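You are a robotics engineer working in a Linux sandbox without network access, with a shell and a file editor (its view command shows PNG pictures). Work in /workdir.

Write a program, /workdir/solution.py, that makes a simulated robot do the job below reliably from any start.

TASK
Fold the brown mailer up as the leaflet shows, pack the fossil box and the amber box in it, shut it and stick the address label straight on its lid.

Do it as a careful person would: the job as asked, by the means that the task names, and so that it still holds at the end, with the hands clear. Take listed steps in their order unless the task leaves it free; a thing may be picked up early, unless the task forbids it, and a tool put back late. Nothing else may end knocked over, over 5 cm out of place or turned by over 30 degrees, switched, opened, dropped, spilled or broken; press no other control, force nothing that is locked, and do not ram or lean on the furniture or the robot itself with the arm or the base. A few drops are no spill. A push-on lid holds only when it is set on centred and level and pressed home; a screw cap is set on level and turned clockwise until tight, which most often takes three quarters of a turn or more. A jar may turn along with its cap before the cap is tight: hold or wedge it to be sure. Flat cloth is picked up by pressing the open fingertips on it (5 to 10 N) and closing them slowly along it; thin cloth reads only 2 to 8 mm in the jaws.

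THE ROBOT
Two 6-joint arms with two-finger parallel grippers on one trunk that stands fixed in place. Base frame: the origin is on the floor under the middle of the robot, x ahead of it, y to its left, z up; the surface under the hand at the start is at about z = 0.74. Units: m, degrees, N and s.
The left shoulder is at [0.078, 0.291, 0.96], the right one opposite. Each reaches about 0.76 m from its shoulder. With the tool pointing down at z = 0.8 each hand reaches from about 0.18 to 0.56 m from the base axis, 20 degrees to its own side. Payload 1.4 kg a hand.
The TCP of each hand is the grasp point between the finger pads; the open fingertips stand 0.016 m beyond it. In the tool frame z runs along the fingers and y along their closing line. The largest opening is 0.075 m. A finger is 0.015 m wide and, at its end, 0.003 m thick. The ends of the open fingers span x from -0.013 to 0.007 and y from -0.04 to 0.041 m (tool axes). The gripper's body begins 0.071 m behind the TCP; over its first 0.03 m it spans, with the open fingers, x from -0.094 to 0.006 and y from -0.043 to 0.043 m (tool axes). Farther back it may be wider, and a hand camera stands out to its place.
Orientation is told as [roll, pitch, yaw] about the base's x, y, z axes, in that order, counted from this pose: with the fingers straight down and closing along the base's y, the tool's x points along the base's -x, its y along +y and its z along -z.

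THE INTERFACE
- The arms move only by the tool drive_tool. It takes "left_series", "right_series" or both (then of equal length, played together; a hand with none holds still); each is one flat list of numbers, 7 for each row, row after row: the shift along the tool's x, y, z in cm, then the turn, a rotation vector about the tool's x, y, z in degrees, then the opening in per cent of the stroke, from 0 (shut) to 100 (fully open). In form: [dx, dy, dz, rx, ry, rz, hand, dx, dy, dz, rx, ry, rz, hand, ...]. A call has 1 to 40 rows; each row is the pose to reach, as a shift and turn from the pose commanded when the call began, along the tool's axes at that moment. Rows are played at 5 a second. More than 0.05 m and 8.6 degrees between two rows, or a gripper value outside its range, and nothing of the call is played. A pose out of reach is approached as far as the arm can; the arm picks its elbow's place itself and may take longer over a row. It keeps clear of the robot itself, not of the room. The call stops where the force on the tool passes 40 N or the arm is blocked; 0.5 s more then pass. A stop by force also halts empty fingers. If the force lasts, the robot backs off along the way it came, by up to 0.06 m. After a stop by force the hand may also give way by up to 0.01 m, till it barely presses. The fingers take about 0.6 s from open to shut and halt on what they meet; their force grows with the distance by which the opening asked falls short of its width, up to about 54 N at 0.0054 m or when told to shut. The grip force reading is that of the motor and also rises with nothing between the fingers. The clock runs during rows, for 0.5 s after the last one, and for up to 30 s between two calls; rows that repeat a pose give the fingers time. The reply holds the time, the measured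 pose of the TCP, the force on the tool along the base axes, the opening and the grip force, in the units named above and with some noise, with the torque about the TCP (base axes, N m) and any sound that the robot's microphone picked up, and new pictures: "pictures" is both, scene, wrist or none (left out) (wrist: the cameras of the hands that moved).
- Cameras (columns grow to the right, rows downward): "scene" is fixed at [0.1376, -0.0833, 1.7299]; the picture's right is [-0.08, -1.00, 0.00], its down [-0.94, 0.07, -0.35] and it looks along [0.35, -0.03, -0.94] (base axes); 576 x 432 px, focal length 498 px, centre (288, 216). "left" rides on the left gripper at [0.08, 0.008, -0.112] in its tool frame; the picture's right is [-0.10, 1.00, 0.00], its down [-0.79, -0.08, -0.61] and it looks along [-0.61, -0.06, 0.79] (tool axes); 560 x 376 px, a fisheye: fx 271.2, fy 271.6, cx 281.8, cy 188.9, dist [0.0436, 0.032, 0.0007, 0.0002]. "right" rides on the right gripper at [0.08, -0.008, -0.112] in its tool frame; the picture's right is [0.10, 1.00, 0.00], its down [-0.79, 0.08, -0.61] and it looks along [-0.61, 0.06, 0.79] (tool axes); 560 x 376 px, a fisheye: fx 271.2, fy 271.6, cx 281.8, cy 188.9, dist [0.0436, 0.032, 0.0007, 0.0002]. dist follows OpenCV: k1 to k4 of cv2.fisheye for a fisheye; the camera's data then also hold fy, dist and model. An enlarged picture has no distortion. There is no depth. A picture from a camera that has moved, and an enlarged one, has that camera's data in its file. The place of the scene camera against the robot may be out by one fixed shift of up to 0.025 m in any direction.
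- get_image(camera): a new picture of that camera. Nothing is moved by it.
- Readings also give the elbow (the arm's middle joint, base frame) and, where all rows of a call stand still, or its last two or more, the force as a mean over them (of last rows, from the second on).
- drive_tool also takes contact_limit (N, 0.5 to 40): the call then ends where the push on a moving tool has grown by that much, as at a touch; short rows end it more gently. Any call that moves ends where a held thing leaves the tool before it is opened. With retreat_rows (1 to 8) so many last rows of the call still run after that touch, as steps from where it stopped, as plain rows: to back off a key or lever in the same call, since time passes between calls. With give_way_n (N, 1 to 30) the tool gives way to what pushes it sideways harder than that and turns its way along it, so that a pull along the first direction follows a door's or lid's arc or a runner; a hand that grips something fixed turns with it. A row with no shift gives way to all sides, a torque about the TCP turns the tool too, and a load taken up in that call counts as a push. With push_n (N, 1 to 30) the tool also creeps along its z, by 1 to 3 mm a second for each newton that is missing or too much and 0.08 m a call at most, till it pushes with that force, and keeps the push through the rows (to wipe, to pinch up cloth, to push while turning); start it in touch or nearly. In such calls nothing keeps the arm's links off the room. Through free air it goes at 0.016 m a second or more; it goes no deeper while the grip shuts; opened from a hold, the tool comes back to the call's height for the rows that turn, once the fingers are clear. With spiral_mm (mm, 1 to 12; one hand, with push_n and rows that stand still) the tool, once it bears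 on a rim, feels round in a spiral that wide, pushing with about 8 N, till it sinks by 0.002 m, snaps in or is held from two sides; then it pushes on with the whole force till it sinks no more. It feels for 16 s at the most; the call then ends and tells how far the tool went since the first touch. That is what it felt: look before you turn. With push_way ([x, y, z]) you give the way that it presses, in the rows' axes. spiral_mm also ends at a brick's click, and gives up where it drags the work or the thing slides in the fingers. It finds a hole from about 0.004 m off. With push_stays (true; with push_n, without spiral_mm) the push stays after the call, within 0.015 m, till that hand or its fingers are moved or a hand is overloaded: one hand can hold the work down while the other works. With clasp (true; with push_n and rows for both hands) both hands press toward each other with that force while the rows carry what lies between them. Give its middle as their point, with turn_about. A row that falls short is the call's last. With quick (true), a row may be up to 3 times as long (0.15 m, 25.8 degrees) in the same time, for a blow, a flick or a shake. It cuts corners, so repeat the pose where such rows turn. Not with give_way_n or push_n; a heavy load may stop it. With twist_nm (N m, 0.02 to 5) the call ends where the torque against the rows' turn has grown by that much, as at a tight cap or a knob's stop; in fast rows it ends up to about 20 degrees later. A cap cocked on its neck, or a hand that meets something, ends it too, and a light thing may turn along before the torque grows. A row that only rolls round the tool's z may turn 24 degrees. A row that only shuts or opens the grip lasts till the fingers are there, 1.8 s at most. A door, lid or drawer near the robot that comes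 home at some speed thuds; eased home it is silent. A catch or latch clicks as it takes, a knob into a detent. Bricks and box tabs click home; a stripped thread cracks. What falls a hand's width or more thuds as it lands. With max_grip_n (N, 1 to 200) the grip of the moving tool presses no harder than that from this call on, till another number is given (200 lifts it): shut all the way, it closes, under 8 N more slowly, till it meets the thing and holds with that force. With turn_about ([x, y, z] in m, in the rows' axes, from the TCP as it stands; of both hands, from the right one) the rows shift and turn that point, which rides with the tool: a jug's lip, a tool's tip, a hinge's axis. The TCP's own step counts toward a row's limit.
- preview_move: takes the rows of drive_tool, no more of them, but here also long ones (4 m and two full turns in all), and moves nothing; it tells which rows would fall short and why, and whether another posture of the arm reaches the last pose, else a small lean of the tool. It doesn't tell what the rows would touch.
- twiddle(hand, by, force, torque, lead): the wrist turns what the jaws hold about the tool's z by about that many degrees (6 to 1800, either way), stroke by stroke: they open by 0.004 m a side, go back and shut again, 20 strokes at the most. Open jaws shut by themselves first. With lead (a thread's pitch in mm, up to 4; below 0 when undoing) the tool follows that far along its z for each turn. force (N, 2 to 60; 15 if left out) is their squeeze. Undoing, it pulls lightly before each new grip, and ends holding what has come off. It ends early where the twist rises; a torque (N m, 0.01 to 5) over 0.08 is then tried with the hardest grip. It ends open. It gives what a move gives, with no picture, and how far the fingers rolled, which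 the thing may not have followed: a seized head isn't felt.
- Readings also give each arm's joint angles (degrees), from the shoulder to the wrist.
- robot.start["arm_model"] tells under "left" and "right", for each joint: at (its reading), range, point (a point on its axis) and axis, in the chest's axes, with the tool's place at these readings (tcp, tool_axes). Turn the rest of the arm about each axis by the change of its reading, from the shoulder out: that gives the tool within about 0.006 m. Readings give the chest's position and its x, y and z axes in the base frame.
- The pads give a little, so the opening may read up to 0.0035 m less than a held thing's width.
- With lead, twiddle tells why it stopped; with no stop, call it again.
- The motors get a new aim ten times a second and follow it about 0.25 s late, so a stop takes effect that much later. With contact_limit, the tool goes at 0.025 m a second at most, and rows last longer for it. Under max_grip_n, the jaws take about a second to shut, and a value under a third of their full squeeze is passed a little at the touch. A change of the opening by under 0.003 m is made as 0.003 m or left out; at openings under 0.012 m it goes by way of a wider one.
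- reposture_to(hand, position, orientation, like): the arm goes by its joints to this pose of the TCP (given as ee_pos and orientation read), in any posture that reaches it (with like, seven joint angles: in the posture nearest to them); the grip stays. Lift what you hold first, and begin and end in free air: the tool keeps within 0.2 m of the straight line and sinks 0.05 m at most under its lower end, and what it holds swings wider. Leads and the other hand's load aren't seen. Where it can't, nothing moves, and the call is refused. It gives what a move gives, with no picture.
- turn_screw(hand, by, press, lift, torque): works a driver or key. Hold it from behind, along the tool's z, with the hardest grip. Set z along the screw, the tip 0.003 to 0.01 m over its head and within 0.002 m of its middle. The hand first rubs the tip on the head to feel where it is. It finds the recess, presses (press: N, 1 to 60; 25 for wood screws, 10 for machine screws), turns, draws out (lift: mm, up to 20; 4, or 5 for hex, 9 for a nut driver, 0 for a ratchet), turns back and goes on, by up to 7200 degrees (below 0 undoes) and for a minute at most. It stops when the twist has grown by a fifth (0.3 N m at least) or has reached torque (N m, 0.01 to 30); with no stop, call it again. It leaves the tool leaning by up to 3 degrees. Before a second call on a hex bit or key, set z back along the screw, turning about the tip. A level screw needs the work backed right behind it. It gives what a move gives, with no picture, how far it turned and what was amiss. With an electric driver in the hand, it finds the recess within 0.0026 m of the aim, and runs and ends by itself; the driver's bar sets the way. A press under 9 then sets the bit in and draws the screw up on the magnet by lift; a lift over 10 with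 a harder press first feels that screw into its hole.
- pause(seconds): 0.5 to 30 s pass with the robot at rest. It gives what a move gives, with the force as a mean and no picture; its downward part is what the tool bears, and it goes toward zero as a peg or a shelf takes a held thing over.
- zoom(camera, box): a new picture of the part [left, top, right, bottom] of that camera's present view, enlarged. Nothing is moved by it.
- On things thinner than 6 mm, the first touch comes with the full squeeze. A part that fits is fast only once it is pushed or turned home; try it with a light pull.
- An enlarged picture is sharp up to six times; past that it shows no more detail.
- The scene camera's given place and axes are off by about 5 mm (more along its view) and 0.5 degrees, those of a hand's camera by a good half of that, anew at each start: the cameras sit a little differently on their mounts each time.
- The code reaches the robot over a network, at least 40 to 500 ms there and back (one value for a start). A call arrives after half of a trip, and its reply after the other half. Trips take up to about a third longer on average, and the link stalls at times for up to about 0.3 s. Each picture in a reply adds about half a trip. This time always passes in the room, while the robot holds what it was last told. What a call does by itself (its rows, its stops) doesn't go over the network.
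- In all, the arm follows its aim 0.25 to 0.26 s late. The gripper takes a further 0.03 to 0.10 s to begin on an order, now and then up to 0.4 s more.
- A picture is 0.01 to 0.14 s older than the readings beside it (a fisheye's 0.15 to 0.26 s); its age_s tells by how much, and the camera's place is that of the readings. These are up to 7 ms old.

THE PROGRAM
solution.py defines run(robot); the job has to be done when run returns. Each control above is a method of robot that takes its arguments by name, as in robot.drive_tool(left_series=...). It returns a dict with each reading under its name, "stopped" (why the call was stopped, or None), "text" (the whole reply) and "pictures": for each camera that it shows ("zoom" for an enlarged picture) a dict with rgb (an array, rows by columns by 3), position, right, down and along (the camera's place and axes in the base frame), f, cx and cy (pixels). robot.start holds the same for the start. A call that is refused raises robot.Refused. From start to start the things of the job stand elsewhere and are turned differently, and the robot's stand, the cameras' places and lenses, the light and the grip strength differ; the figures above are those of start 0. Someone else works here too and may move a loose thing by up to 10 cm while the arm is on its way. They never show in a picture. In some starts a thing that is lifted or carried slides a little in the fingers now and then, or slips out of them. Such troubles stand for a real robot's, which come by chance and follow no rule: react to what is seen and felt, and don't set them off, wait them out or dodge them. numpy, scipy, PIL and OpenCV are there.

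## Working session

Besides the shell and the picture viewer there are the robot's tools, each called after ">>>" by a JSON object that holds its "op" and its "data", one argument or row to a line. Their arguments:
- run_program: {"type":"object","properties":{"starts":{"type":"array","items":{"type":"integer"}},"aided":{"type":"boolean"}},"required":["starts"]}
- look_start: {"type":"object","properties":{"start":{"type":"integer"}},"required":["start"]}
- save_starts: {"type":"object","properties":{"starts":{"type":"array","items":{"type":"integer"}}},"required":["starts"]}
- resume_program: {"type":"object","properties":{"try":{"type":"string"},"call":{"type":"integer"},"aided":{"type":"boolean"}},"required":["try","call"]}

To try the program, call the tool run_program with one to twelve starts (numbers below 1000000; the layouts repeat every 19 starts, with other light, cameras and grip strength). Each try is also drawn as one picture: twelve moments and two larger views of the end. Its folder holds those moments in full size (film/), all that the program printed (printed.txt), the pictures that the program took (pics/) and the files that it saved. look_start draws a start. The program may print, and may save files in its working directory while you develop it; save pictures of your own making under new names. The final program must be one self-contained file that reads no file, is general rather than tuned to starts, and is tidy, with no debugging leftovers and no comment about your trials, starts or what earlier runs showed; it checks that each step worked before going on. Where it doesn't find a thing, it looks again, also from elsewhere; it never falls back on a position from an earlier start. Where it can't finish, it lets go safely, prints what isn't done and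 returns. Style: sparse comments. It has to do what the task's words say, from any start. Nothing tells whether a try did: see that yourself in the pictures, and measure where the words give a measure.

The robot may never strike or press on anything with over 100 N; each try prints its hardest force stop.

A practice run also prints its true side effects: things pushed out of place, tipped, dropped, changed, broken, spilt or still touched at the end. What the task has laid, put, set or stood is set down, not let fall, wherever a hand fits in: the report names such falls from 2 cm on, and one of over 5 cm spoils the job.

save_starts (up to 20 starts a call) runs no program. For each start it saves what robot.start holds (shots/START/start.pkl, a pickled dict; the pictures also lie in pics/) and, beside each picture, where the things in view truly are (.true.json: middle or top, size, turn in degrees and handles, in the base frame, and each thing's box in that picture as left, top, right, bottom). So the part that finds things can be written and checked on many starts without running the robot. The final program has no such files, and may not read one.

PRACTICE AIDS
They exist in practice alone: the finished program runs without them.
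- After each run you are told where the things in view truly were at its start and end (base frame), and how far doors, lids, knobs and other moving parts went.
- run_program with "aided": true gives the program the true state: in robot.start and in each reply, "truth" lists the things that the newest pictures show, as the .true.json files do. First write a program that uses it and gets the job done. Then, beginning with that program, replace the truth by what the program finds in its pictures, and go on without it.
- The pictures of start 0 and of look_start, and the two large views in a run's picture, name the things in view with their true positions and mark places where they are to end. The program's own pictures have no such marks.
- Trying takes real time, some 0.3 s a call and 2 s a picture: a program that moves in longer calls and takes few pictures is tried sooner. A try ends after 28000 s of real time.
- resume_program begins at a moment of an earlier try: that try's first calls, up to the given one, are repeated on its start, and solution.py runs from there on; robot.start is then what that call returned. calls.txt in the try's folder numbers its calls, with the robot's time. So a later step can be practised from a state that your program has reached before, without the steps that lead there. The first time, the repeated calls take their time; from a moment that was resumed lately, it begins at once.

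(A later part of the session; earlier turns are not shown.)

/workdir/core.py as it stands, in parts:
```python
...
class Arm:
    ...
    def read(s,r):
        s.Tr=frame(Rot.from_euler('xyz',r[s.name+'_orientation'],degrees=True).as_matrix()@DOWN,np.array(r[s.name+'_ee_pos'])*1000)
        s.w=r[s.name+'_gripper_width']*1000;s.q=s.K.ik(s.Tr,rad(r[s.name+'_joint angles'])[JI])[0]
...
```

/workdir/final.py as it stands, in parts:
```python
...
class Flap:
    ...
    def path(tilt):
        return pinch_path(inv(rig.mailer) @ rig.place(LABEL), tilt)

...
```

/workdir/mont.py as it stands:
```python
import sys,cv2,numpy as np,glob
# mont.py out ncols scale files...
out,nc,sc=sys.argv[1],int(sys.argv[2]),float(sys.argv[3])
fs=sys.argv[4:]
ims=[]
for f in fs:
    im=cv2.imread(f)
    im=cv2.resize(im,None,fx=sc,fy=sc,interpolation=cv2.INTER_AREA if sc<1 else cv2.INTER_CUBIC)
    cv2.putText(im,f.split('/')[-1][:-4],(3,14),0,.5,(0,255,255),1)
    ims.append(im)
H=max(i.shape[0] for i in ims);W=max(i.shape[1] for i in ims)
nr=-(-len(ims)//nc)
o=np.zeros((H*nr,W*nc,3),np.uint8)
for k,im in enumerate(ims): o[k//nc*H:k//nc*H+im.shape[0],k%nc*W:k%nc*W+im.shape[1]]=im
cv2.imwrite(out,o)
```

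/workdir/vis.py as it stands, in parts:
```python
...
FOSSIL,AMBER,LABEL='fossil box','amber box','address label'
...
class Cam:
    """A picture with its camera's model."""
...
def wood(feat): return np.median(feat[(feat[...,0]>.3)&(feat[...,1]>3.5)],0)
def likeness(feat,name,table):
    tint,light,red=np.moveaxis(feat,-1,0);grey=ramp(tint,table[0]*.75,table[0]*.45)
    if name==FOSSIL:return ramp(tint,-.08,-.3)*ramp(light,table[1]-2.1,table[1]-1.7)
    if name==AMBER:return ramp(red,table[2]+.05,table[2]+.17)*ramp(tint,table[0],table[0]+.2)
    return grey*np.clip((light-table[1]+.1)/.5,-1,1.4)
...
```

View /workdir/tmp/a.png

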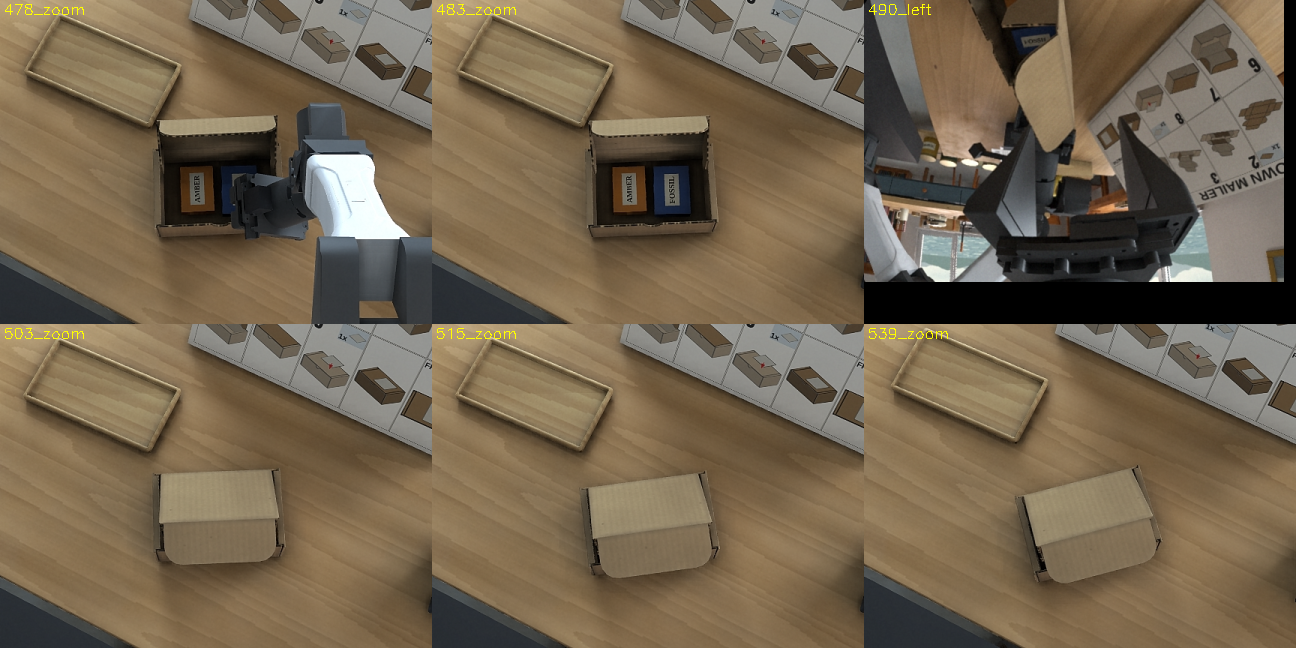

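```bash
cd /workdir; P=runs/103_start1032/pics; python3 mont.py tmp/a.png 4 .58 $P/257_zoom.png $P/256_right.png $P/260_right.png $P/270_zoom.png $P/272_right.png $P/275_right.png $P/285_zoom.png $P/287_right.png $P/289_right.png $P/300_zoom.png $P/304_right.png $P/315_zoom.png; sed -n '218,290p' runs/103_start1032/calls.txt | awk '{printf "%s:%s:%s ", $1,$2,substr($4,1,2)}'
```

```text
218:624.9:zo 219:627.5:dr 220:627.7:ge 221:630.0:dr 222:631.3:dr 223:633.2:dr 224:636.7:dr 225:638.0:dr 226:640.9:dr 227:643.4:dr 228:645.7:dr 229:652.0:dr 230:652.2:zo 231:659.2:dr 232:659.3:ge 233:661.6:dr 234:661.8:ge 235:664.0:dr 236:665.5:dr 237:667.5:dr 238:670.5:dr 239:671.5:dr 240:673.6:dr 241:676.3:dr 242:678.6:dr 243:685.0:dr 244:685.1:zo 245:692.1:dr 246:692.2:ge 247:694.6:dr 248:694.8:ge 249:697.0:dr 250:698.5:dr 251:700.8:dr 252:701.6:re 253:702.5:re 254:705.0:dr 255:707.3:dr 256:709.6:dr 257:715.7:dr 258:715.9:zo 259:722.7:dr 260:722.9:ge 261:725.1:dr 262:725.2:ge 263:727.3:dr 264:728.8:dr 265:730.7:dr 266:733.6:dr 267:735.2:dr 268:737.5:dr 269:740.0:dr 270:742.3:dr 271:748.6:dr 272:748.8:zo 273:753.3:dr 274:755.6:dr 275:763.6:dr 
```

View /workdir/tmp/a.png

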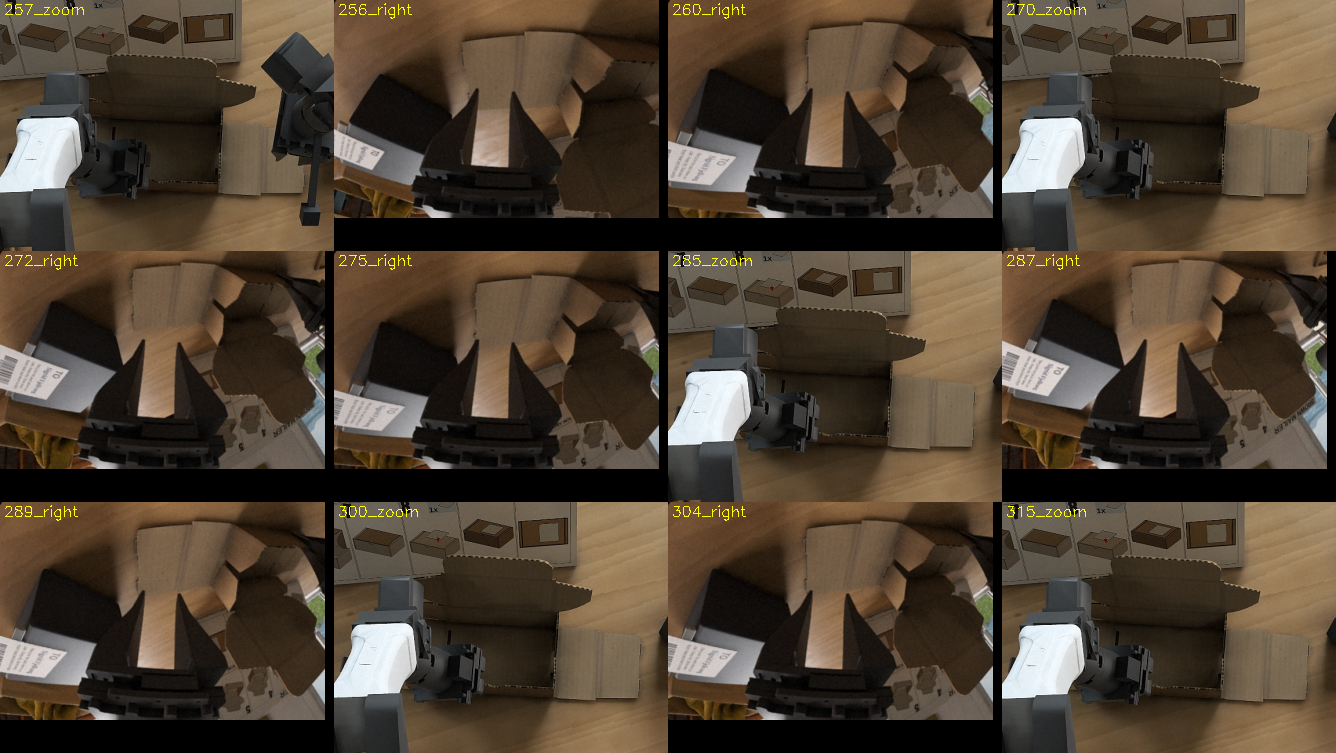

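```bash
cd /workdir; P=runs/103_start1034/pics; ls $P | grep png | tail -62 | tr '\n' ' '; cat vis.py | sed -n '/^class Block/,$p' | head -120
```

```text
262_left.png 274_left.png 275_zoom.png 276_left.png 277_zoom.png 294_zoom.png 299_left.png 304_zoom.png 308_zoom.png 309_left.png 313_right.png 321_right.png 323_zoom.png 326_right.png 334_right.png 336_zoom.png 338_right.png 345_right.png 346_zoom.png 348_right.png 360_right.png 361_zoom.png 378_zoom.png 382_zoom.png 383_left.png 388_zoom.png 389_scene.png 390_zoom.png 392_left.png 394_left.png 401_left.png 406_left.png 409_scene.png 410_zoom.png 412_left.png 414_left.png 415_left.png 419_zoom.png 420_scene.png 421_zoom.png 423_left.png 425_left.png 426_left.png 430_zoom.png 431_scene.png 432_zoom.png 434_left.png 436_left.png 437_left.png 441_zoom.png 442_scene.png 443_zoom.png 445_left.png 447_left.png 448_left.png 452_zoom.png 453_scene.png 454_zoom.png 456_left.png 458_left.png 459_left.png 463_zoom.png class Block:
    """The silhouette of a box or the label in one picture; y = camera twist (6) and the edges' bloom."""
    def __init__(s,cam,C0,y,name):
        C=twist(y)@C0;length,width,height=SIZE[name];s.cam=cam
        corners=app(C,[(*p,z) for p in rectangle(length,width) for z in(0,height)])
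        flat=(corners[:,:2]/np.maximum(corners[:,2:],1)).astype('f4');hull=corners[cv2.convexHull(flat,returnPoints=False)[:,0]];Pc,t=[],[]
        for a,b in zip(hull,np.roll(hull,-1,0)):
            k=int(norm(cam.px(a)-cam.px(b))/4);Pc+=[a+(b-a)*(j+1)/(k+1) for j in range(k)];t+=[unit(b-a)]*k
        Pc,t=np.reshape(Pc,(-1,3)),np.reshape(t,(-1,3));s.i=np.flatnonzero(cam.inside(cam.px(Pc),6));s.Pc=Pc[s.i];s.uv=cam.px(s.Pc)
        s.t=unit(cam.px(s.Pc+t[s.i]*.5)-s.uv);s.n=s.t[:,::-1]*[1,-1];s.n*=np.sign(dot(s.n,s.uv-cam.px(corners.mean(0))));s.bloom=3*y[6]*s.n
    def jacobian(s):
        G=np.hstack([dot(s.cam.px(s.Pc+e*.01)-s.uv,s.n)/.01 for e in np.eye(3)]);return np.c_[G,np.cross(s.Pc,G)/200,np.full(len(G),3)]
    def step(s,uv,w): return s.cam.sample(uv-s.n*w,s.cam.like)-s.cam.sample(uv+s.n*w,s.cam.like)
    def match(s,w):
        d=np.arange(-w,w+.1,.5);line=s.uv+s.bloom+s.n*d[:,None,None];g=np.mean([s.step(line+s.t*a,k) for a in(-1.5,0,1.5) for k in(1,2)],0)
        off,best=peak(d,g.T,(g.T*np.exp(-.3*(d/w)**2)).argmax(1));return off,2*best,np.ones(len(off),bool)
def fit_thing(cam,C0,y0,S,name):
    cam.like=likeness(cam.feat,name,wood(cam.feat)).astype('f4');outline=lambda y:Block(cam,C0,y,name);o=outline(y0)
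    if len(o.i)<10:return y0,0*S,0,0
    centre=C0[:3,3];J=np.array([cam.px(app(twist(e*.01),centre))-cam.px(centre) for e in np.eye(7)]).T/.01;V=J@S@J.T
    g=np.linspace(-3.5,3.5,45);Z=np.stack(np.meshgrid(g,g),-1).reshape(-1,2);shift=Z@np.linalg.cholesky(V).T
    score=np.mean([o.step(o.uv+shift[:,None],k) for k in(2,4,7)],(0,2))-.01*(Z*Z).sum(1)
    return refine(outline,y0+S@J.T@np.linalg.solve(V,shift[score.argmax()]),y0,inv(S),(9,6,4,3,2))
'# Finding things from afar'
CELL=3
GRID=np.stack(np.meshgrid(np.arange(0,850,CELL),np.arange(-620,620,CELL),indexing='ij'),-1)
def top_view(cam,C,z):
    uv=cam.px(app(inv(C),np.dstack([GRID,GRID[...,0]*0+z])));return cam.sample(uv),cam.inside(uv)
def paint(polygons,yaw,half):
    mask=np.zeros((2*half+1,2*half+1),'u1')
    for p in polygons:cv2.fillPoly(mask,[np.round((np.array(p)@Rz(yaw)[:2,:2].T/CELL+half)[:,::-1]*16).astype('i4')],1,shift=4)
    return mask
def best_match(template,yaws,allowed):
    """Score, x, y and yaw of the best place for a template: images, each with a mask to average it over."""
    found=[]
    for yaw in yaws:
        score=sum(cv2.filter2D(image.astype('f4'),-1,mask/mask.sum(),borderType=cv2.BORDER_CONSTANT) for image,mask in template(yaw))*allowed
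        found.append((score.max(),*GRID.reshape(-1,2)[score.argmax()],yaw))
    return max(found)
def grown(mask,k): return cv2.dilate(mask,cv2.getStructuringElement(cv2.MORPH_ELLIPSE,(2*k+1,2*k+1)))
def seen_at(points,eye): return(eye+(points-eye)*eye[2]/(eye[2]-points[:,2:]))[:,:2]
def spot_mailer(cam,C,ang,near):
    top,seen=top_view(cam,C,TABLE);table=wood(top[seen]);tint=top[...,0];known=seen&(tint>table[0]*.45)&(tint<table[0]+.3)
    blur=lambda v:cv2.GaussianBlur(v.astype('f4'),(0,0),15);image=np.tanh((blur(tint*known)/(blur(known)+1e-3)-tint)/.06)*known
    T=fold(ang);panels=[app(T[n],[(*p,CARD) for p in PANELS[n][3]]) for n in NAMES];eye=C[:3,3]-[*near,TABLE]
    def template(yaw):
        mask=paint([seen_at(p,eye@Rz(yaw)) for p in panels],yaw,100)
        return(image,mask&grown(1-mask,5)),(-image,grown(mask,5)-mask)
    return best_match(template,range(-60,61,3),norm(GRID-near,axis=-1)<260)
def spot_board(cam,C):
    top,seen=top_view(cam,C,TABLE);grey=abs(likeness(top,LABEL,wood(top[seen])))**.3*seen
    def template(yaw):
        board=paint([rectangle(40,400,20)],yaw,85);return(grey,board),(-grey,paint([rectangle(70,470,5)],yaw,85)&(1-board))
    return best_match(template,range(-30,31,3),(GRID[...,0]>450)&(abs(GRID[...,1])<250))
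def spot_edge(cam,C):
    top,seen=top_view(cam,C,TABLE);bare=(top[...,0]>wood(top[seen])[0]*.5)&seen
    return GRID[(bare[:,abs(GRID[0,:,1])<200].mean(1)>.6).argmax(),0,0]
def spot_address(cam,C,lid):
    top,seen=top_view(cam,C,lid[2,3]);image=likeness(top,LABEL,wood(top[seen]))*seen;yaw=np.degrees(np.arctan2(lid[1,0],lid[0,0]))
    mask=paint([rectangle(*SIZE[LABEL][:2])],yaw,30)
    return best_match(lambda _:((image,mask),(-image,grown(mask,4)-mask)),[yaw],norm(GRID-lid[:2,3],axis=-1)<70)[:3]
def spot_thing(cam,C,name,allowed):
    length,width,height=SIZE[name];top,seen=top_view(cam,C,FOOT[name]+height*.7);image=likeness(top,name,wood(top[seen]))*seen
    mask=lambda yaw:paint([rectangle(length,width)],yaw,80)
    def box(yaw): return(image,mask(yaw)&grown(1-mask(yaw),4)),(-image,grown(mask(yaw),5)-mask(yaw))
    if name!=LABEL:return best_match(box,range(-90,90,5),allowed)
    score,*near,_=best_match(box,range(-45,45,9),allowed);eye=C[:3,3]-[*near,FOOT[LABEL]]
    def on_feeder(yaw):
        e=eye@Rz(yaw);corners=np.array([(*p,z) for p in rectangle(120,118,45) for z in(0,TABLE-FOOT[LABEL])])
        body=paint([cv2.convexHull(seen_at(corners,e).astype('f4'))[:,0]],yaw,80)|mask(yaw);dark=np.minimum(abs(image)*3,1)
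        return(*box(yaw),(dark,body-mask(yaw)),(-dark,grown(body,12)-grown(body,2)))
    return(score,*best_match(on_feeder,range(-70,71,4),norm(GRID-near,axis=-1)<15)[1:])
```

```bash
cd /workdir; P=runs/103_start1034/pics; python3 mont.py tmp/a.png 3 .8 $P/392_left.png $P/394_left.png $P/410_zoom.png $P/412_left.png $P/414_left.png $P/459_left.png; cat vis.py | sed -n '1,/^class Block/p'
```

```text
"""Folds the mailer, packs both boxes in it, shuts it and sticks the address label on its lid.

Lengths are in mm, forces in N and crease angles in degrees. Steps are written for the left hand and mirrored for the right one, in the mailer's frame: X from its front wall to its back wall, Y to the left and z up from the table.
"""
import re
from contextlib import suppress
from copy import copy
from functools import partial
from itertools import product
import cv2
import numpy as np
from scipy.ndimage import uniform_filter
from scipy.spatial.distance import cdist
from scipy.spatial.transform import Rotation as Rot
rad=np.radians;inv=np.linalg.inv;norm=np.linalg.norm
UP=np.array([0,0,1.]);RNG=np.random.default_rng(0)
TABLE=740;WORKSPACE=np.array([370,0]);CARD=2.8;LID=61
FOSSIL,AMBER,LABEL='fossil box','amber box','address label'
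SIZE={FOSSIL:(70,50,17),AMBER:(66,46,17),LABEL:(75,70,0)};FOOT={FOSSIL:745,AMBER:745,LABEL:815}
'# Geometry'
def Rv(v): return Rot.from_rotvec(v).as_matrix()
def rv(R): return Rot.from_matrix(R).as_rotvec()
def Rx(a): return Rv([rad(a),0,0])
def Ry(a): return Rv([0,rad(a),0])
def Rz(a): return Rv([0,0,rad(a)])
def unit(v): return v/norm(v,axis=-1,keepdims=True)
def frame(R=np.eye(3),p=(0,0,0)):
    T=np.eye(4);T[:3,:3]=R;T[:3,3]=p;return T
def app(T,P): return np.asarray(P,float)@T[:3,:3].T+T[:3,3]
def twist(x): return frame(Rv(x[3:6]/200),x[:3])
def dot(a,b): return (a*b).sum(-1,keepdims=True)
def densify(P,step):
    P=np.asarray(P,float);d=np.r_[0,np.cumsum(norm(np.diff(P,axis=0),axis=1))]
    return np.array([np.interp(np.arange(0,d[-1],step),d,c) for c in P.T]).T
'# The mailer\'s shape'
def _panels():
    """For each panel of the flat blank: its parent, its crease's axis and place, and its outline."""
    def sym(h): return h+[(x,-y) for x,y in h[::-1]]
    notch=[(-112.6+10*np.sin(a),10*np.cos(a)) for a in rad([0,30,60,85])]
    ear=[(56,82.4),(56.4,128.4),(60,132.2),(94.8,132.2),(108.5,107),(110.2,82.4)]
    wing=[(115.5,74.7),(116.5,82),(120,90),(126,98),(135,106.5),(146,114.5),(158.8,122.2),(192.4,122.2),(208.5,74.7)]
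    P={'base':(None,0,0,sym([(-54,85.6),(54,85.6)])),
       'front':('base',0,-54,sym([(-54,82.4),(-112.6,82.4)]+notch)),
       'back':('base',0,54,sym([(54,82.4),(112.9,82.4)])),
       'lid':('back',0,112.9,sym([(112.9,74.7),(216,74.7)])),
       'tuck':('lid',0,216,sym([(216,69.3),(250,69.3),(258,66.5),(265,60),(268.4,50)]))}
    for s,k in((1,'L'),(-1,'R')):
        m=lambda pts,sx=1:[(sx*x,s*y) for x,y in pts]
        tab=lambda c:[(c+9.5,207.2),(c+8,209.8),(c-8,209.8),(c-9.5,207.2)]
        P['earF'+k]=('front',1,s*82.4,m(ear,-1));P['earB'+k]=('back',1,s*82.4,m(ear))
        P['wing'+k]=('lid',1,s*74.7,m(wing))
        P['outer'+k]=('base',1,s*85.6,m([(-54,85.6),(-55,90),(-55,144.7),(55,144.7),(55,90),(54,85.6)]))
        P['top'+k]=('outer'+k,1,s*144.7,m([(-51,144.7),(51,144.7),(51,151.5),(-51,151.5)]))
        P['inner'+k]=('top'+k,1,s*151.5,m([(-51,151.5),(51,151.5),(48,207.2)]+tab(28)+tab(-28)+[(-48,207.2)]))
    return P
PANELS=_panels(); NAMES=list(PANELS)
SLOTS=[[(x+a*11.1,y+b*2.15) for a,b in((-1,-1),(1,-1),(1,1),(-1,1))] for x in(-28.2,28.2) for y in(-78.7,78.7)]
def _cell(P): return (np.asarray(P)[...,:2]+[130,225])*4
def _panel_map():
    cells=np.full((1700,1800),-1,np.int16)
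    for i,polygon in [(i,PANELS[n][3]) for i,n in enumerate(NAMES)]+[(-1,slot) for slot in SLOTS]:cv2.fillPoly(cells,[np.round((_cell(polygon)[:,::-1]-.5)*16).astype('i4')],i,shift=4)
    return cells
MAP=_panel_map()
def panel_at(P):
    c=np.clip(np.nan_to_num(_cell(P)),0,[1699,1799]).astype(int); return MAP[c[...,0],c[...,1]]
def fold(ang):
    """Each panel's frame at these crease angles."""
    T={}
    for n,(par,ax,at,_) in PANELS.items():
        if par is None: T[n]=np.eye(4);continue
        a=rad(ang.get(n,0))*np.sign(at); c,s=np.cos(a),np.sin(a)
        R=np.eye(3);R[ax,ax]=R[2,2]=c;R[2,ax]=s;R[ax,2]=-s
        p=np.array([0,0,CARD/2]);p[ax]=at
        T[n]=T[par]@frame(R,p-R@p)
    return T
def _edges(step=2.5):
    """Points along all outlines: panel, place, outward normal and the panel beyond."""
    E=[]
    for i,poly in [(i,PANELS[n][3]) for i,n in enumerate(NAMES)]+[(0,s) for s in SLOTS]:
        poly=np.array(poly,float)
        for a,b in zip(poly,np.roll(poly,-1,0)):
            L=norm(b-a);k=int(round(L/step))
            for t in(np.arange(k)+.5)/max(k,1):
                p=a+(b-a)*t;d=(b-a)/L;n=np.array([d[1],-d[0]])
                if panel_at(p+n*.8)==i:n=-n
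                E.append([i,*p,*n,panel_at(p+n*.8)])
    return np.array(E)
def _line(i): return [i]+_line(PARENT[i]) if i>0 else []
EDGES=_edges();HINGES=NAMES[1:]
PARENT=[-1]+[NAMES.index(PANELS[n][0]) for n in HINGES]
OWNER=EDGES[:,0].astype(int);SLOT=(abs(EDGES[:,1])<45)&(abs(abs(EDGES[:,2])-78.7)<3)
CARRIED=np.array([[j in _line(i) for j in range(1,len(NAMES))] for i in OWNER])
CREASE=np.array([i if k>=0 and PARENT[i]==k else k if k>0 and PARENT[k]==i else 0 for i,k in EDGES[:,[0,5]].astype(int)])
def cast(T,eye,dirs,skip=None):
    """The depth and the number of the first panel that each ray meets."""
    best=np.full(dirs.shape[:-1],np.inf);who=np.full(best.shape,-1)
    for i,n in enumerate(NAMES):
        Ti=inv(T[n]);o=app(Ti,eye);d=dirs@Ti[:3,:3].T
        t=(CARD/2-o[2])/np.where(abs(d[...,2])<1e-9,1e-9,d[...,2])
        ok=(t>0)&(t<best)&(panel_at(o+t[...,None]*d)==i)
        if skip is not None: ok&=skip!=i
        best=np.where(ok,t,best);who[ok]=i
    return best,who
'# Measuring in pictures'
class Cam:
    """A picture with its camera's model."""
    def __init__(s,c):
        U,_,V=np.linalg.svd(np.c_[c['right'],c['down'],c['along']])
        s.T=frame(U@V,np.array(c['position'])*1000);s.rgb=c['rgb']
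        s.f=np.array([c['f'],c.get('fy',c['f'])]);s.c=np.array([c['cx'],c['cy']])-.5
        s.k=c.get('dist') if c.get('model')=='fisheye' else None
        L=np.log(cv2.GaussianBlur(s.rgb.astype('f4'),(0,0),.7)+4)
        s.feat=np.dstack([L[...,0]-L[...,2],L.mean(2),L[...,0]-L[...,1]])
        s.grain=np.median(abs(s.feat[2:,:,0]-s.feat[:-2,:,0])*np.exp(s.feat[1:-1,:,1]))
    def evidence(s,a,b,inner,outer,on_card):
        """How much the step from a to b looks like the card's edge."""
        tint=b[...,0]-a[...,0];light=abs(b[...,1]-a[...,1]);noise=s.grain*np.exp(-np.maximum(a[...,1],b[...,1]))
        g=np.where(on_card,light/.1,np.maximum(tint-1.5*noise,0)/.05+light/.25)-noise/.1
        return g*(inner[...,0]>s.card-.16)*((outer[...,0]>s.card-.16)|(outer[...,1]>inner[...,1]+.3))
    def px(s,P):
        xy=P[...,:2];z=P[...,2:]
        if s.k is None: return s.c+s.f*xy/np.maximum(z,1e-3)
        r=norm(xy,axis=-1,keepdims=True)+1e-9;t=np.arctan2(r,z);u=t*t;k=s.k
        return s.c+s.f*xy/r*t*(1+u*(k[0]+u*(k[1]+u*(k[2]+u*k[3]))))
    def ray(s,uv):
        m=(np.asarray(uv,float)-s.c)/s.f
        if s.k is None: return unit(np.concatenate([m,np.ones_like(m[...,:1])],-1))
        r=norm(m,axis=-1,keepdims=True)+1e-9;t=r.copy();k=s.k
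        for _ in range(8):u=t*t;t=r/(1+u*(k[0]+u*(k[1]+u*(k[2]+u*k[3]))))
        return np.concatenate([m/r*np.sin(t),np.cos(t)],-1)
    def sample(s,uv,img=None):
        uv=np.clip(uv,-1e4,1e4).astype('f4')
        return cv2.remap(s.feat if img is None else img,uv[...,0],uv[...,1],cv2.INTER_LINEAR,borderMode=cv2.BORDER_REPLICATE)
    def inside(s,uv,m=2):
        h,w=s.rgb.shape[:2];return (uv[...,0]>m)&(uv[...,0]<w-1-m)&(uv[...,1]>m)&(uv[...,1]<h-1-m)
def peak(offsets,values,k):
    """Each row's peak at index k, between the samples: its offset and its height (0 at the row's end)."""
    m=np.clip(k,1,len(offsets)-2);a,b,c=(values[np.arange(len(k)),m+j] for j in(-1,0,1))
    return offsets[m]+.5*np.clip(.5*(a-c)/np.minimum(a-2*b+c,-1e-6),-1,1),b*(k==m)
class Outline:
    """The mailer's visible edges in one picture; y = camera twist (6) and crease angles."""
    def __init__(s,cam,C0,y,use=True):
        C=twist(y)@C0;eye=inv(C)[:3,3];T=fold(dict(zip(HINGES,y[6:])));TT=np.array([T[n] for n in NAMES]);A=TT[OWNER];up=A[:,:3,2]
        P=A[:,:3,0]*EDGES[:,1:2]+A[:,:3,1]*EDGES[:,2:3]+up*CARD/2+A[:,:3,3];n=A[:,:3,0]*EDGES[:,3:4]+A[:,:3,1]*EDGES[:,4:5]
        view=unit(eye-P);facing=np.sign(dot(view,up));bend=np.clip(np.r_[0,y[6:]][CREASE],0,110)[:,None]
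        hollow=(bend>20)&(facing>0);side=np.where((dot(view,n)>0)&~hollow&~SLOT[:,None],-facing,facing)
        P=P+CARD/2*(side*up-hollow*n*np.tan(rad(bend/2)));t=np.cross(n,up);out=np.cross(t,view)
        ok=use&(norm(out,axis=1)>.3)&cam.inside(cam.px(app(C,P)),6)&(app(C,P)[:,2]>20)&((CREASE==0)|(bend[:,0]>20))
        out=unit(out)*np.sign(dot(out,n+side*up*~hollow));i=np.flatnonzero(ok)
        spacing=norm(cam.px(app(C,P[i]+t[i]*2.5))-cam.px(app(C,P[i])),axis=1);i=i[np.diff(np.cumsum(np.minimum(spacing/6,1))//1,prepend=0)>0];dist=norm(P[i]-eye,axis=1)
        depth,who=cast(T,eye,np.stack([P[i],P[i]+out[i]*2.5])-eye,np.stack([OWNER[i],0*i-1]))
        level=(abs(dot(TT[who[1],:3,2],up[i]))[:,0]>.9)&((depth[1]-1)*dist<15)
        keep=(depth[0]>1-3/dist)&((who[1]<0)|~level|SLOT[i]);i=i[keep];s.on_card=(who[1][keep]>=0)|SLOT[i];s.weight=np.where(s.on_card&~SLOT[i],.6,1);s.i=i;s.cam=cam
        Pc=app(C,P[i]);s.uv=cam.px(Pc);s.t=unit(cam.px(app(C,P[i]+t[i]*.5))-s.uv);s.n=s.t[:,::-1]*[1,-1]
        s.n*=np.sign(dot(cam.px(app(C,P[i]+out[i]*.5))-s.uv,s.n));s.P=P[i];s.Pc=Pc;s.C=C;s.T=T
        s.weight/=np.maximum(1-cdist(s.uv,s.uv)/6,0).sum(1)
    def jacobian(s,n=None):
        n=s.n if n is None else n;G=np.hstack([dot(s.cam.px(s.Pc+e*.01)-s.uv,n)/.01 for e in np.eye(3)]);cols=[]
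        for name in HINGES:
            _,ax,at,_=PANELS[name];pivot=np.array([0,0,CARD/2]);pivot[ax]=at
            axis=s.T[name][:3,1-ax]*np.sign(at)*(2*ax-1)*rad(1)
            cols.append(dot(G@s.C[:3,:3],np.cross(axis,s.P-app(s.T[name],pivot))))
        return np.hstack([G,np.cross(s.Pc,G)/200,np.hstack(cols)*CARRIED[s.i]])
    def match(s,w):
        """Offset of the best edge within w pixels, its strength, and whether the spot is in view."""
        d=np.arange(-w-3,w+3.1,.5);line=s.uv[:,None]+s.n[:,None]*d[:,None]
        f=np.mean([s.cam.sample(line+s.t[:,None]*a) for a in(-2,0,2)],0)
        g=s.cam.evidence(f[:,4:-8],f[:,8:-4],f[:,:-12],f[:,12:],s.on_card[:,None]);d=d[6:-6]
        off,best=peak(d,g,(np.minimum(g,1+g/4)*np.exp(-.5*(d/w)**2)).argmax(1));return off,best,f[:,0,0]>s.cam.card-.18
    def score(s,w):
        if len(s.i)==0:return 0
        off,g,seen=s.match(w);hit=np.clip(2*g-.6,0,1)*np.exp(-.5*(off/w)**2)
        return ((1.3*hit-.3)*s.weight*seen).sum()
def refine(outline,y,y0,W0,widths):
    """Robust least squares on edges: the state, its information, and the number and share of hits."""
    for w in widths:
        o=outline(y)
        if len(o.i)<10:return y,0*W0,0,0
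        off,g,seen=o.match(w);J=o.jacobian()[g>.5];off=off[g>.5];dy=0*y;sg=max(.5,w/5)
        for _ in range(4):
            r=J@dy-off;W=1/(1+(r/sg)**2)**2/(3*sg)**2;H=J.T@(J*W[:,None])
            dy=dy-np.linalg.solve(H+W0,J.T@(W*r)+W0@(y+dy-y0))
        y=y+dy
    hits=(abs(r)<1).sum();return y,H,hits,hits/max(np.sum(seen),1)
def edge_distances(cam):
    """Distance to the nearest edge of card, for each of 12 directions."""
    h,w=cam.rgb.shape[:2];uv=np.dstack(np.meshgrid(np.arange(w),np.arange(h))).astype('f4');G=[]
    N=np.array([[np.cos(a),np.sin(a)] for a in rad(np.arange(0,360,30))],'f4')
    for n in N[:6]:
        f=np.mean([cam.sample(uv+n[::-1]*np.float32([a,-a])) for a in(-2,0,2)],0);f=[cam.sample(uv+n*k,f) for k in(-1,1,-3,3)]
        G.append([cam.evidence(*f,False),cam.evidence(f[1],f[0],f[3],f[2],False)])
    G=np.concatenate(np.swapaxes(G,0,1));top=G.max(0)*.85
    ridges=[(g>.6)&(g>top)&(g>=cam.sample(uv+n,g))&(g>=cam.sample(uv-n,g)) for g,n in zip(G,N)]
    return np.array([cv2.distanceTransform((~ridge).astype('u1'),cv2.DIST_L2,3) for ridge in ridges])
def search(o,D,y0,S,count=2500):
    """A few good poses within the prior, by annealed sampling."""
    Ju,Jv=(o.jacobian(e) for e in np.eye(2));layer=np.round(np.arctan2(o.n[:,1],o.n[:,0])/rad(30)).astype(int)%12
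    L=np.linalg.cholesky(S);Ju,Jv=(Ju@L).astype('f4'),(Jv@L).astype('f4');H=(Ju.T@Ju+Jv.T@Jv)/len(Ju);e,V=np.linalg.eigh(H)
    Z=RNG.standard_normal((count,len(y0))).astype('f4')
    for s in np.geomspace(np.clip(e.sum()**.5/2,3,12),1.5,7):
        u=np.clip(o.uv[:,0]+Z@Ju.T+.5,0,D.shape[2]-1).astype(int);v=np.clip(o.uv[:,1]+Z@Jv.T+.5,0,D.shape[1]-1).astype(int)
        best=Z[np.argsort((Z*Z).sum(1)/2-1/(1+(D[layer,v,u]/s)**2)@o.weight)[:count//25]]
        Z=np.repeat(best,25,0);Z+=RNG.standard_normal(Z.shape)*np.minimum(.5,.5*s/np.sqrt(abs(e)+1e-9))*RNG.random((count,1))@V.T
    return y0+best[[0,1,5,20]]@L.T
def best_angle(cam,C0,y,j,middle,sd):
    """The state with crease j at the angle that fits best."""
    pixels=abs(Outline(cam,C0,y).jacobian()[:,6+j]);step=np.clip(5/max(np.percentile(pixels,97),.1),1,3) if len(pixels) else 3
    tries=[np.r_[y[:6+j],a,y[7+j:]] for a in np.arange(max(-36,middle-4*sd),min(175,middle+4*sd),step)]
    return max(tries,key=lambda y:Outline(cam,C0,y).score(4)-min(((y[6+j]-middle)/sd)**2/2,4),default=y)
def fit_mailer(cam,C0,y0,S):
    W0=inv(S);sd=np.sqrt(np.diag(S));cost=lambda y:(y-y0)@W0@(y-y0)/2
    o=Outline(cam,C0,y0)
    if len(o.i)<10:return y0,0*W0,0,0
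    inner=cam.sample((o.uv-o.n*12)[None])[0,:,0];inner=inner[inner>.2]
    if len(inner)<10:return y0,0*W0,0,0
    cam.card=np.percentile(inner,35);firm=~(CARRIED&(sd[6:]>4)).any(1);o=Outline(cam,C0,y0,firm)
    starts=[y0]
    if len(o.i)>10:starts+=list(search(o,edge_distances(cam),y0,S))
    unsure=np.r_[[False]*6,sd[6:]>4];outline=partial(Outline,cam,C0,use=firm);fits=[refine(outline,np.where(unsure,y0,y),y0,W0,(6,4,3))[0] for y in starts]
    y=max(fits,key=lambda y:outline(y).score(2)-cost(y))
    for j in np.flatnonzero(unsure[6:]):y=best_angle(cam,C0,y,j,y0[6+j],sd[6+j])
    return refine(partial(Outline,cam,C0),y,y0,W0,(5,3,2,2))
FINGER_OUTLINE=densify([(-22.5,0,-1),(-17.2,0,5.6),(-13.6,0,9.8),(-9,0,14.4),(-6,0,16.2),(2.5,0,16.4),(4,1.2,16),(4,2.1,15.5),(4,5.7,-4)],1)
def camera_place(cam,mount,width):
    """Where a hand camera sits on its hand, from the outline of both fingers."""
    rows,rhs=[],[]
    for side in(-1,1):
        at=lambda P:cam.px(app(inv(mount),(np.array(P)+[0,width/2,0])*[1,side,1]))
        uv=at(FINGER_OUTLINE);t=unit(np.gradient(uv,axis=0));n=np.c_[t[:,1],-t[:,0]]*side;shift=np.zeros(2)
        for reach,step in((50,2),(3,.25)):
            g=np.arange(-reach,reach+.1,step);S=shift+np.stack(np.meshgrid(g,g),-1).reshape(-1,1,2)
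            d=cam.sample(uv+S+n*step/2+n)[...,0]-cam.sample(uv+S-n*step/2-n)[...,0]
            score=np.tanh(d/.3).mean(1);shift=S[score.argmax(),0]
        d=mount[:3,:3]@cam.ray(at([4,1.2,16])+shift);A=np.eye(3)-np.outer(d,d)
        rows.append(A);rhs.append(A@[4,side*(width/2+1.2),16])
    A,y=np.vstack(rows),np.concatenate(rhs);o=np.linalg.lstsq(A,y,rcond=None)[0]
    return o,np.abs(A@o-y).max(),score.max()
def ramp(v,a,b): return np.clip((v-a)/(b-a),0,1)
def rectangle(length,width,x=0): return np.array([(x+a*length/2,b*width/2) for a,b in((-1,-1),(1,-1),(1,1),(-1,1))])
def wood(feat): return np.median(feat[(feat[...,0]>.3)&(feat[...,1]>3.5)],0)
def likeness(feat,name,table):
    tint,light,red=np.moveaxis(feat,-1,0);grey=ramp(tint,table[0]*.75,table[0]*.45)
    if name==FOSSIL:return ramp(tint,-.08,-.3)*ramp(light,table[1]-2.1,table[1]-1.7)
    if name==AMBER:return ramp(red,table[2]+.05,table[2]+.17)*ramp(tint,table[0],table[0]+.2)
    return grey*np.clip((light-table[1]+.1)/.5,-1,1.4)
class Block:
```

View /workdir/tmp/a.png

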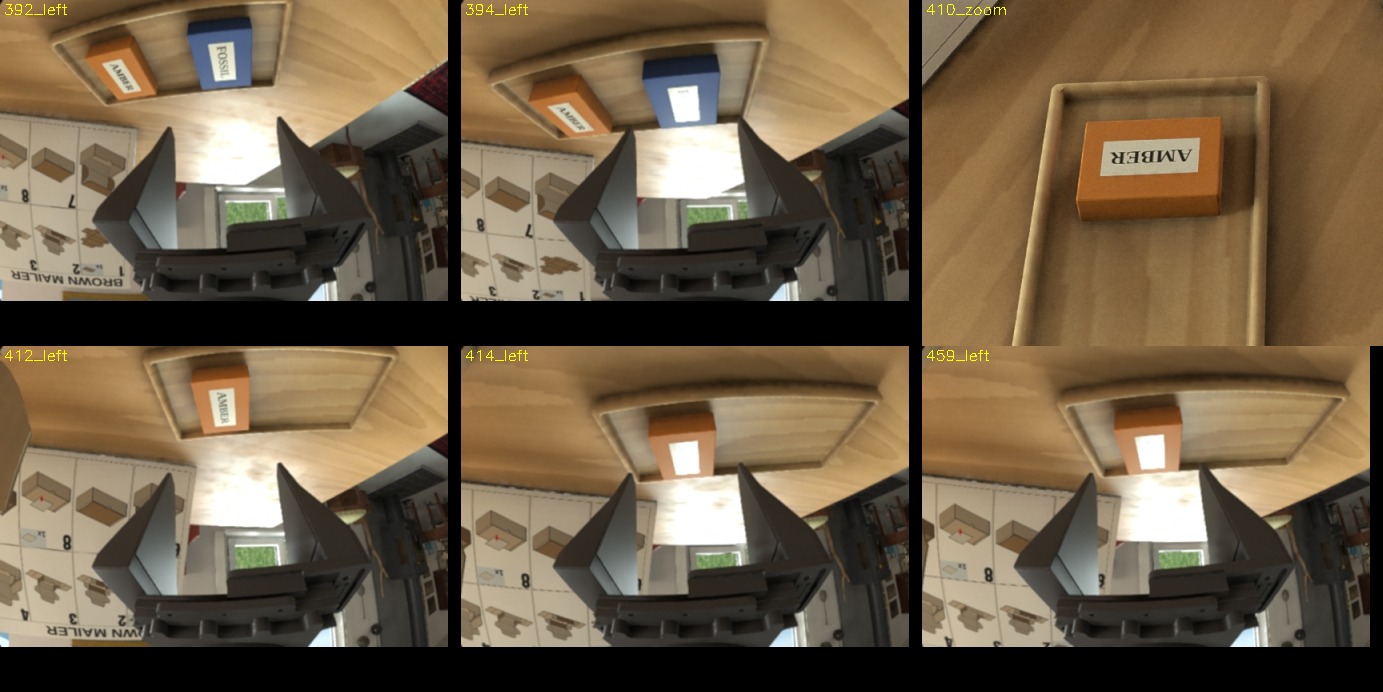

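```bash
cd /workdir; cat dev.py | head -80; ls runs/101_start240 | head -5; ls runs/101_start240 | wc -l; ls runs | sed 's/_.*//' | uniq -c | tail -12; cat runs/103_start1034/pics/414_left.json; nproc
```

```text
# development harness (not part of the final program)
import pickle,base64,traceback,sys,time
np.set_printoptions(precision=1,suppress=True,linewidth=200)
TRUE_NAMES={'front wall':'front','back wall':'back','lid':'lid','tuck flap':'tuck',**{f'{a} {b}':c+a[0].upper() for a in('left','right') for b,c in(('front ear','earF'),('back ear','earB'),('lid wing','wing'),('outer wall','outer'),('wall top','top'),('inner wall','inner'))}}
class Dev:log=open('log.txt','w');now={};stage=0;seen={};R=[0,0];pics=();n=0;clock=0;until=None;split=False;ck=None
def LOG(*a):print(*a,file=Dev.log,flush=True)
class Counted:
    def __init__(s,r): s.r_=r;s.start=r.start;s.Refused=r.Refused
    def __getattr__(s,k):
        def f(**a):
            if Dev.n>=Dev.stop:Dev.stop=9999;raise KeyError('stop')
            try:out=getattr(s.r_,k)(**a)
            except s.Refused as e:LOG('   REFUSED',str(e)[:200]);raise
            Dev.n+=1;Dev.clock=out.get('clock',Dev.clock);t=out.get('truth')
            if t and out.get('pictures'):
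                Dev.now={x['name']:x for x in(t['things'] if isinstance(t,dict) else t)}
                for name,x in Dev.now.items():
                    if 'centre' in x and 'mailer' not in name and Dev.stage<(9 if name==LABEL else 6):
                        c=np.array(x['centre'])*1000;old=Dev.seen.setdefault(name,c)
                        if norm(c-old)>3:LOG('*',Dev.n,'MOVED',name,(c-old).round());Dev.seen[name]=c
            if 'left_force' in out:Dev.R=[round(norm(out[k+'_force'])) for k in('left','right')]
            ex=[l for l in out['text'].split('\n') if k=='drive_tool' and not l.startswith(('left_','right_','clock','chest','left joints','right joints','truth','stops so far'))]
            if ex:LOG('   TEXT',str(ex)[:230])
            return out
        return f
def truths():return {TRUE_NAMES[k[13:]]:x['now'] for k,x in Dev.now.items() if k[13:] in TRUE_NAMES and 'now' in x}
def caller():
    f=sys._getframe(2);o=[]
    while f and len(o)<2:
        n=f.f_code.co_name
        if n not in('go','move','swing','go','<lambda>','sight','look','survey','attempt','_attempt','<dictcomp>'):o.append(n)
        f=f.f_back
    return '<'.join(o)
def angles(b,all=True):
    t=truths();return ' '.join(f"{k}={a:.0f}"+(f'({t[k]:.0f})' if k in t else '') for k,a in b.ang.items() if max(abs(a),abs(t.get(k,0)))>3 and(k not in b.fixed or abs(a-t.get(k,a))>3))
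_ci=Cam.__init__
def _init(s,c):_ci(s,c);s.raw=c
Cam.__init__=_init
_go,_fit,_fm,_ft,_attempt,_best=Rig.go,Rig.fit,fit_mailer,fit_thing,attempt,best_place
def go(s,paths,**k):
    who=caller();pic=any(re.search(p,who) for p in Dev.pics) and not who.startswith('aside')
    if pic and Dev.split and len(paths)==1 and len(listed(*paths.values()))>3 and not sys._getframe(1).f_code.co_name=='swing':
        for w in listed(*paths.values()):go(s,{h:w for h in paths},**k)
        return
    _go(s,paths,**k,**({'pictures':'both'} if pic else{}))
    for h in paths if not who.startswith('aside') else():
        w=s.now(h);LOG('  ',Dev.n,who,HAND[h][0],w.p.round(),'err',s.tip(h)-w.p,'F',s.force(h),'w',round(s.A[h].w,1),*(['R',*Dev.R] if max(Dev.R)>26 else[]),*([f'{k}={v:.0f}' for k,v in truths().items() if abs(v)>3 and k not in s.fixed] if pic else[]))
def dumped(f):
    def g(cam,C0,y0,S,*name):
        out=f(cam,C0,y0,S,*name);Dev.hits=out[2:];pickle.dump((cam.raw,C0,y0,S,out[0],name[0] if name else truths()),open(f'fit_{Dev.n:03d}.pkl','wb'));return out
    return g
def fit(s,cam,C,J,loose,thing):
    h=LEFT if J[:,9:39].any() else RIGHT if J[:,39:69].any() else 0;old=s.tip(h) if h else 0;share=_fit(s,cam,C,J,loose,thing);m=Dev.now.get(thing or 'brown mailer');k=THING if thing else 0
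    est=np.r_[s.x[k:k+2],np.degrees(s.x[k+2])];err=m and est-[*np.array(m['centre'][:2])*1000,m['yaw']+90]
    LOG(' L',Dev.n,HAND.get(h,'scene'),'FAILED'*(not share),'%d/%.2f'%Dev.hits,thing or '',est.round(),'err',err if m else '-',*(['tip',s.tip(h)-old] if h else[]),'' if thing else angles(s));return share
def attempt(b,what,step,done=lambda:True,tries=3):
    def loud():
        save(b)
        try:step()
        except Trouble as t:LOG('* TROUBLE',Dev.n,what,':',t,[f.name for f in traceback.extract_tb(t.__traceback__)][1:-1]);raise
    def said():
        ok=done();LOG('*',Dev.n,what,'ok' if ok else 'NOT OK',np.r_[b.x[:2],np.degrees(b.x[2])].round(),angles(b));return ok
    return _attempt(b,what,loud,said,tries)
def best_place(b,steps,later=()):
    t=time.time();w,p=_best(b,steps,later);LOG(' plan',getattr(steps[0],'func',steps[0]).__name__,getattr(steps[0],'keywords',''),b.x[:3]*[1,1,57.3],round(w),(p*[1,1,57.3]).round(),comfort(b,steps,np.array([b.x[:3],p])),round(time.time()-t,1));return w,p
Rig.go,Rig.fit,fit_mailer,fit_thing=go,fit,dumped(_fm),dumped(_ft)
def save(b):
    d={n:v for n,v in vars(b).items() if n not in('r','A','eye')};d['put_back']=b.put_back and vars(b.put_back);d['parked']={h:vars(w) for h,w in b.parked.items()};d['A']={h:{n:vars(v) if n in('goal','K') else v for n,v in vars(a).items()} for h,a in b.A.items()}
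    d['eye']={n:v for n,v in vars(b.eye).items() if n not in('rgb','feat','raw')};d['at']=Dev.clock,Dev.n;pickle.dump(d,open(f'at_{Dev.n}.pkl','wb'))
def rest(b,first=0,until=None):
    for k in range(first,until or len(STAGES)):Dev.stage=k;save(b);LOG('* STAGE',k,'call',Dev.n,'t',Dev.clock,STAGES[k][0]);STAGES[k][1](b)
    save(b)
def restore(robot,d):
    mk=lambda c,v:(lambda o:(vars(o).update(v),o)[1])(c.__new__(c));b=mk(Rig,{'carrying':set(),**d});b.put_back=d.get('put_back') and mk(P,d['put_back']);b.parked={h:mk(P,w) for h,w in d['parked'].items()};b.r=robot;b.eye=mk(Cam,d['eye']);b.eye.rgb=np.zeros((432,576,3));b.A={h:mk(Arm,v) for h,v in d['A'].items()}
    for h,k in ARM.items():a=b.A[h];a.K=mk(Kin,a.K);a.goal=mk(P,a.goal);a.x=b.x[k:k+30]
    return b
def run(robot):
    robot=Counted(robot)
    try:
        clock,ck,code=min(Dev.jobs,key=lambda j:abs(j[0]-robot.start['clock']))
at_0.pkl
at_104.pkl
at_115.pkl
at_136.pkl
at_148.pkl
195
     12 090
     12 093
     12 094
      1 095
      1 096
      1 097
      1 098
      1 099
      1 100
     12 101
     12 102
     12 103
{"position": [0.3819, 0.1892, 0.8531], "right": [-0.3982, 0.9172, 0.0132], "down": [0.3609, 0.1435, 0.9215], "along": [0.8433, 0.3717, -0.3882], "f": 271.2, "cx": 281.8, "cy": 188.9, "fy": 271.6, "dist": [0.0436, 0.032, 0.0007, 0.0002], "model": "fisheye", "age_s": 0.208}2
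```

```bash
cd /workdir; cat > tmp/am.py <<'E'
import sys,json,glob,os
exec(open('vis.py').read())
def load(f):
    c=json.load(open(f[:-4]+'.json'));c['rgb']=cv2.imread(f)[...,::-1].copy();return Cam(c)
def amber_pics(run):
    "left pictures that follow the second scene+zoom find of the packing stage"
    out=[]
    for f in sorted(glob.glob(f'runs/{run}/pics/*_left.png')):
        n=int(os.path.basename(f)[:3])
        if n<300:continue
        c=json.load(open(f[:-4]+'.json'))
        if abs(c['along'][2]+.388)<.06 and abs(c['position'][2]-.853)<.02 and c['position'][1]>.1:out.append(f)
    return out
if __name__=='__main__':
    for d in sorted(glob.glob('runs/10[23]_*')):
        print(d[5:],[os.path.basename(f)[:3] for f in amber_pics(d[5:])])
E
python3 tmp/am.py
```

```text
102_start1000 ['307', '381', '392', '412']
102_start1001 ['395', '415']
102_start1002 ['404', '424']
102_start1003 ['300', '389', '409']
102_start1004 ['373']
102_start1005 ['402', '422']
102_start1006 ['370', '390']
102_start1007 ['392', '412']
102_start1008 ['366', '386']
102_start1009 ['387', '407']
102_start1010 ['350', '371']
102_start1011 ['409', '410', '420', '440']
103_start1012 ['359', '380']
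103_start1013 ['394', '414']
103_start1014 ['385', '405']
103_start1015 ['416', '436']
103_start1016 []
103_start1017 ['369', '389']
103_start1018 ['375', '395', '396', '406']
103_start1031 ['360', '380']
103_start1032 []
103_start1033 ['411', '431']
103_start1034 ['394', '414', '415', '425', '426', '436', '437', '447', '448', '458', '459']
103_start1037 ['362', '382', '383', '393']
```

```bash
cd /workdir; cat > tmp/am2.py <<'E'
exec(open('tmp/am.py').read().split("if __name__")[0])
fs=['103_start1034/pics/414','103_start1018/pics/395','103_start1037/pics/382','103_start1015/pics/436','102_start1011/pics/409','102_start1003/pics/409']
rows=[]
for f in fs:
    c=load(f'runs/{f}_left.png');t=wood(c.feat);L=likeness(c.feat,AMBER,t)
    tint,light,red=np.moveaxis(c.feat,-1,0)
    hue=red-tint*t[2]/t[0]
    print(f,t.round(2))
    g=lambda v:np.dstack([np.clip(v*255,0,255).astype('u1')]*3)
    im=np.hstack([x[30:200,130:430] for x in (c.rgb[...,::-1],g(L),g(hue/.3+.3),g(red/.8))])
    rows.append(im)
cv2.imwrite('tmp/a.png',np.vstack(rows))
E
python3 tmp/am2.py
```

```text
103_start1034/pics/414 [0.67 4.68 0.25]
103_start1018/pics/395 [0.59 4.3  0.23]
103_start1037/pics/382 [0.64 4.44 0.24]
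103_start1015/pics/436 [0.57 4.36 0.21]
102_start1011/pics/409 [0.62 4.68 0.24]
102_start1003/pics/409 [0.52 4.62 0.19]
```

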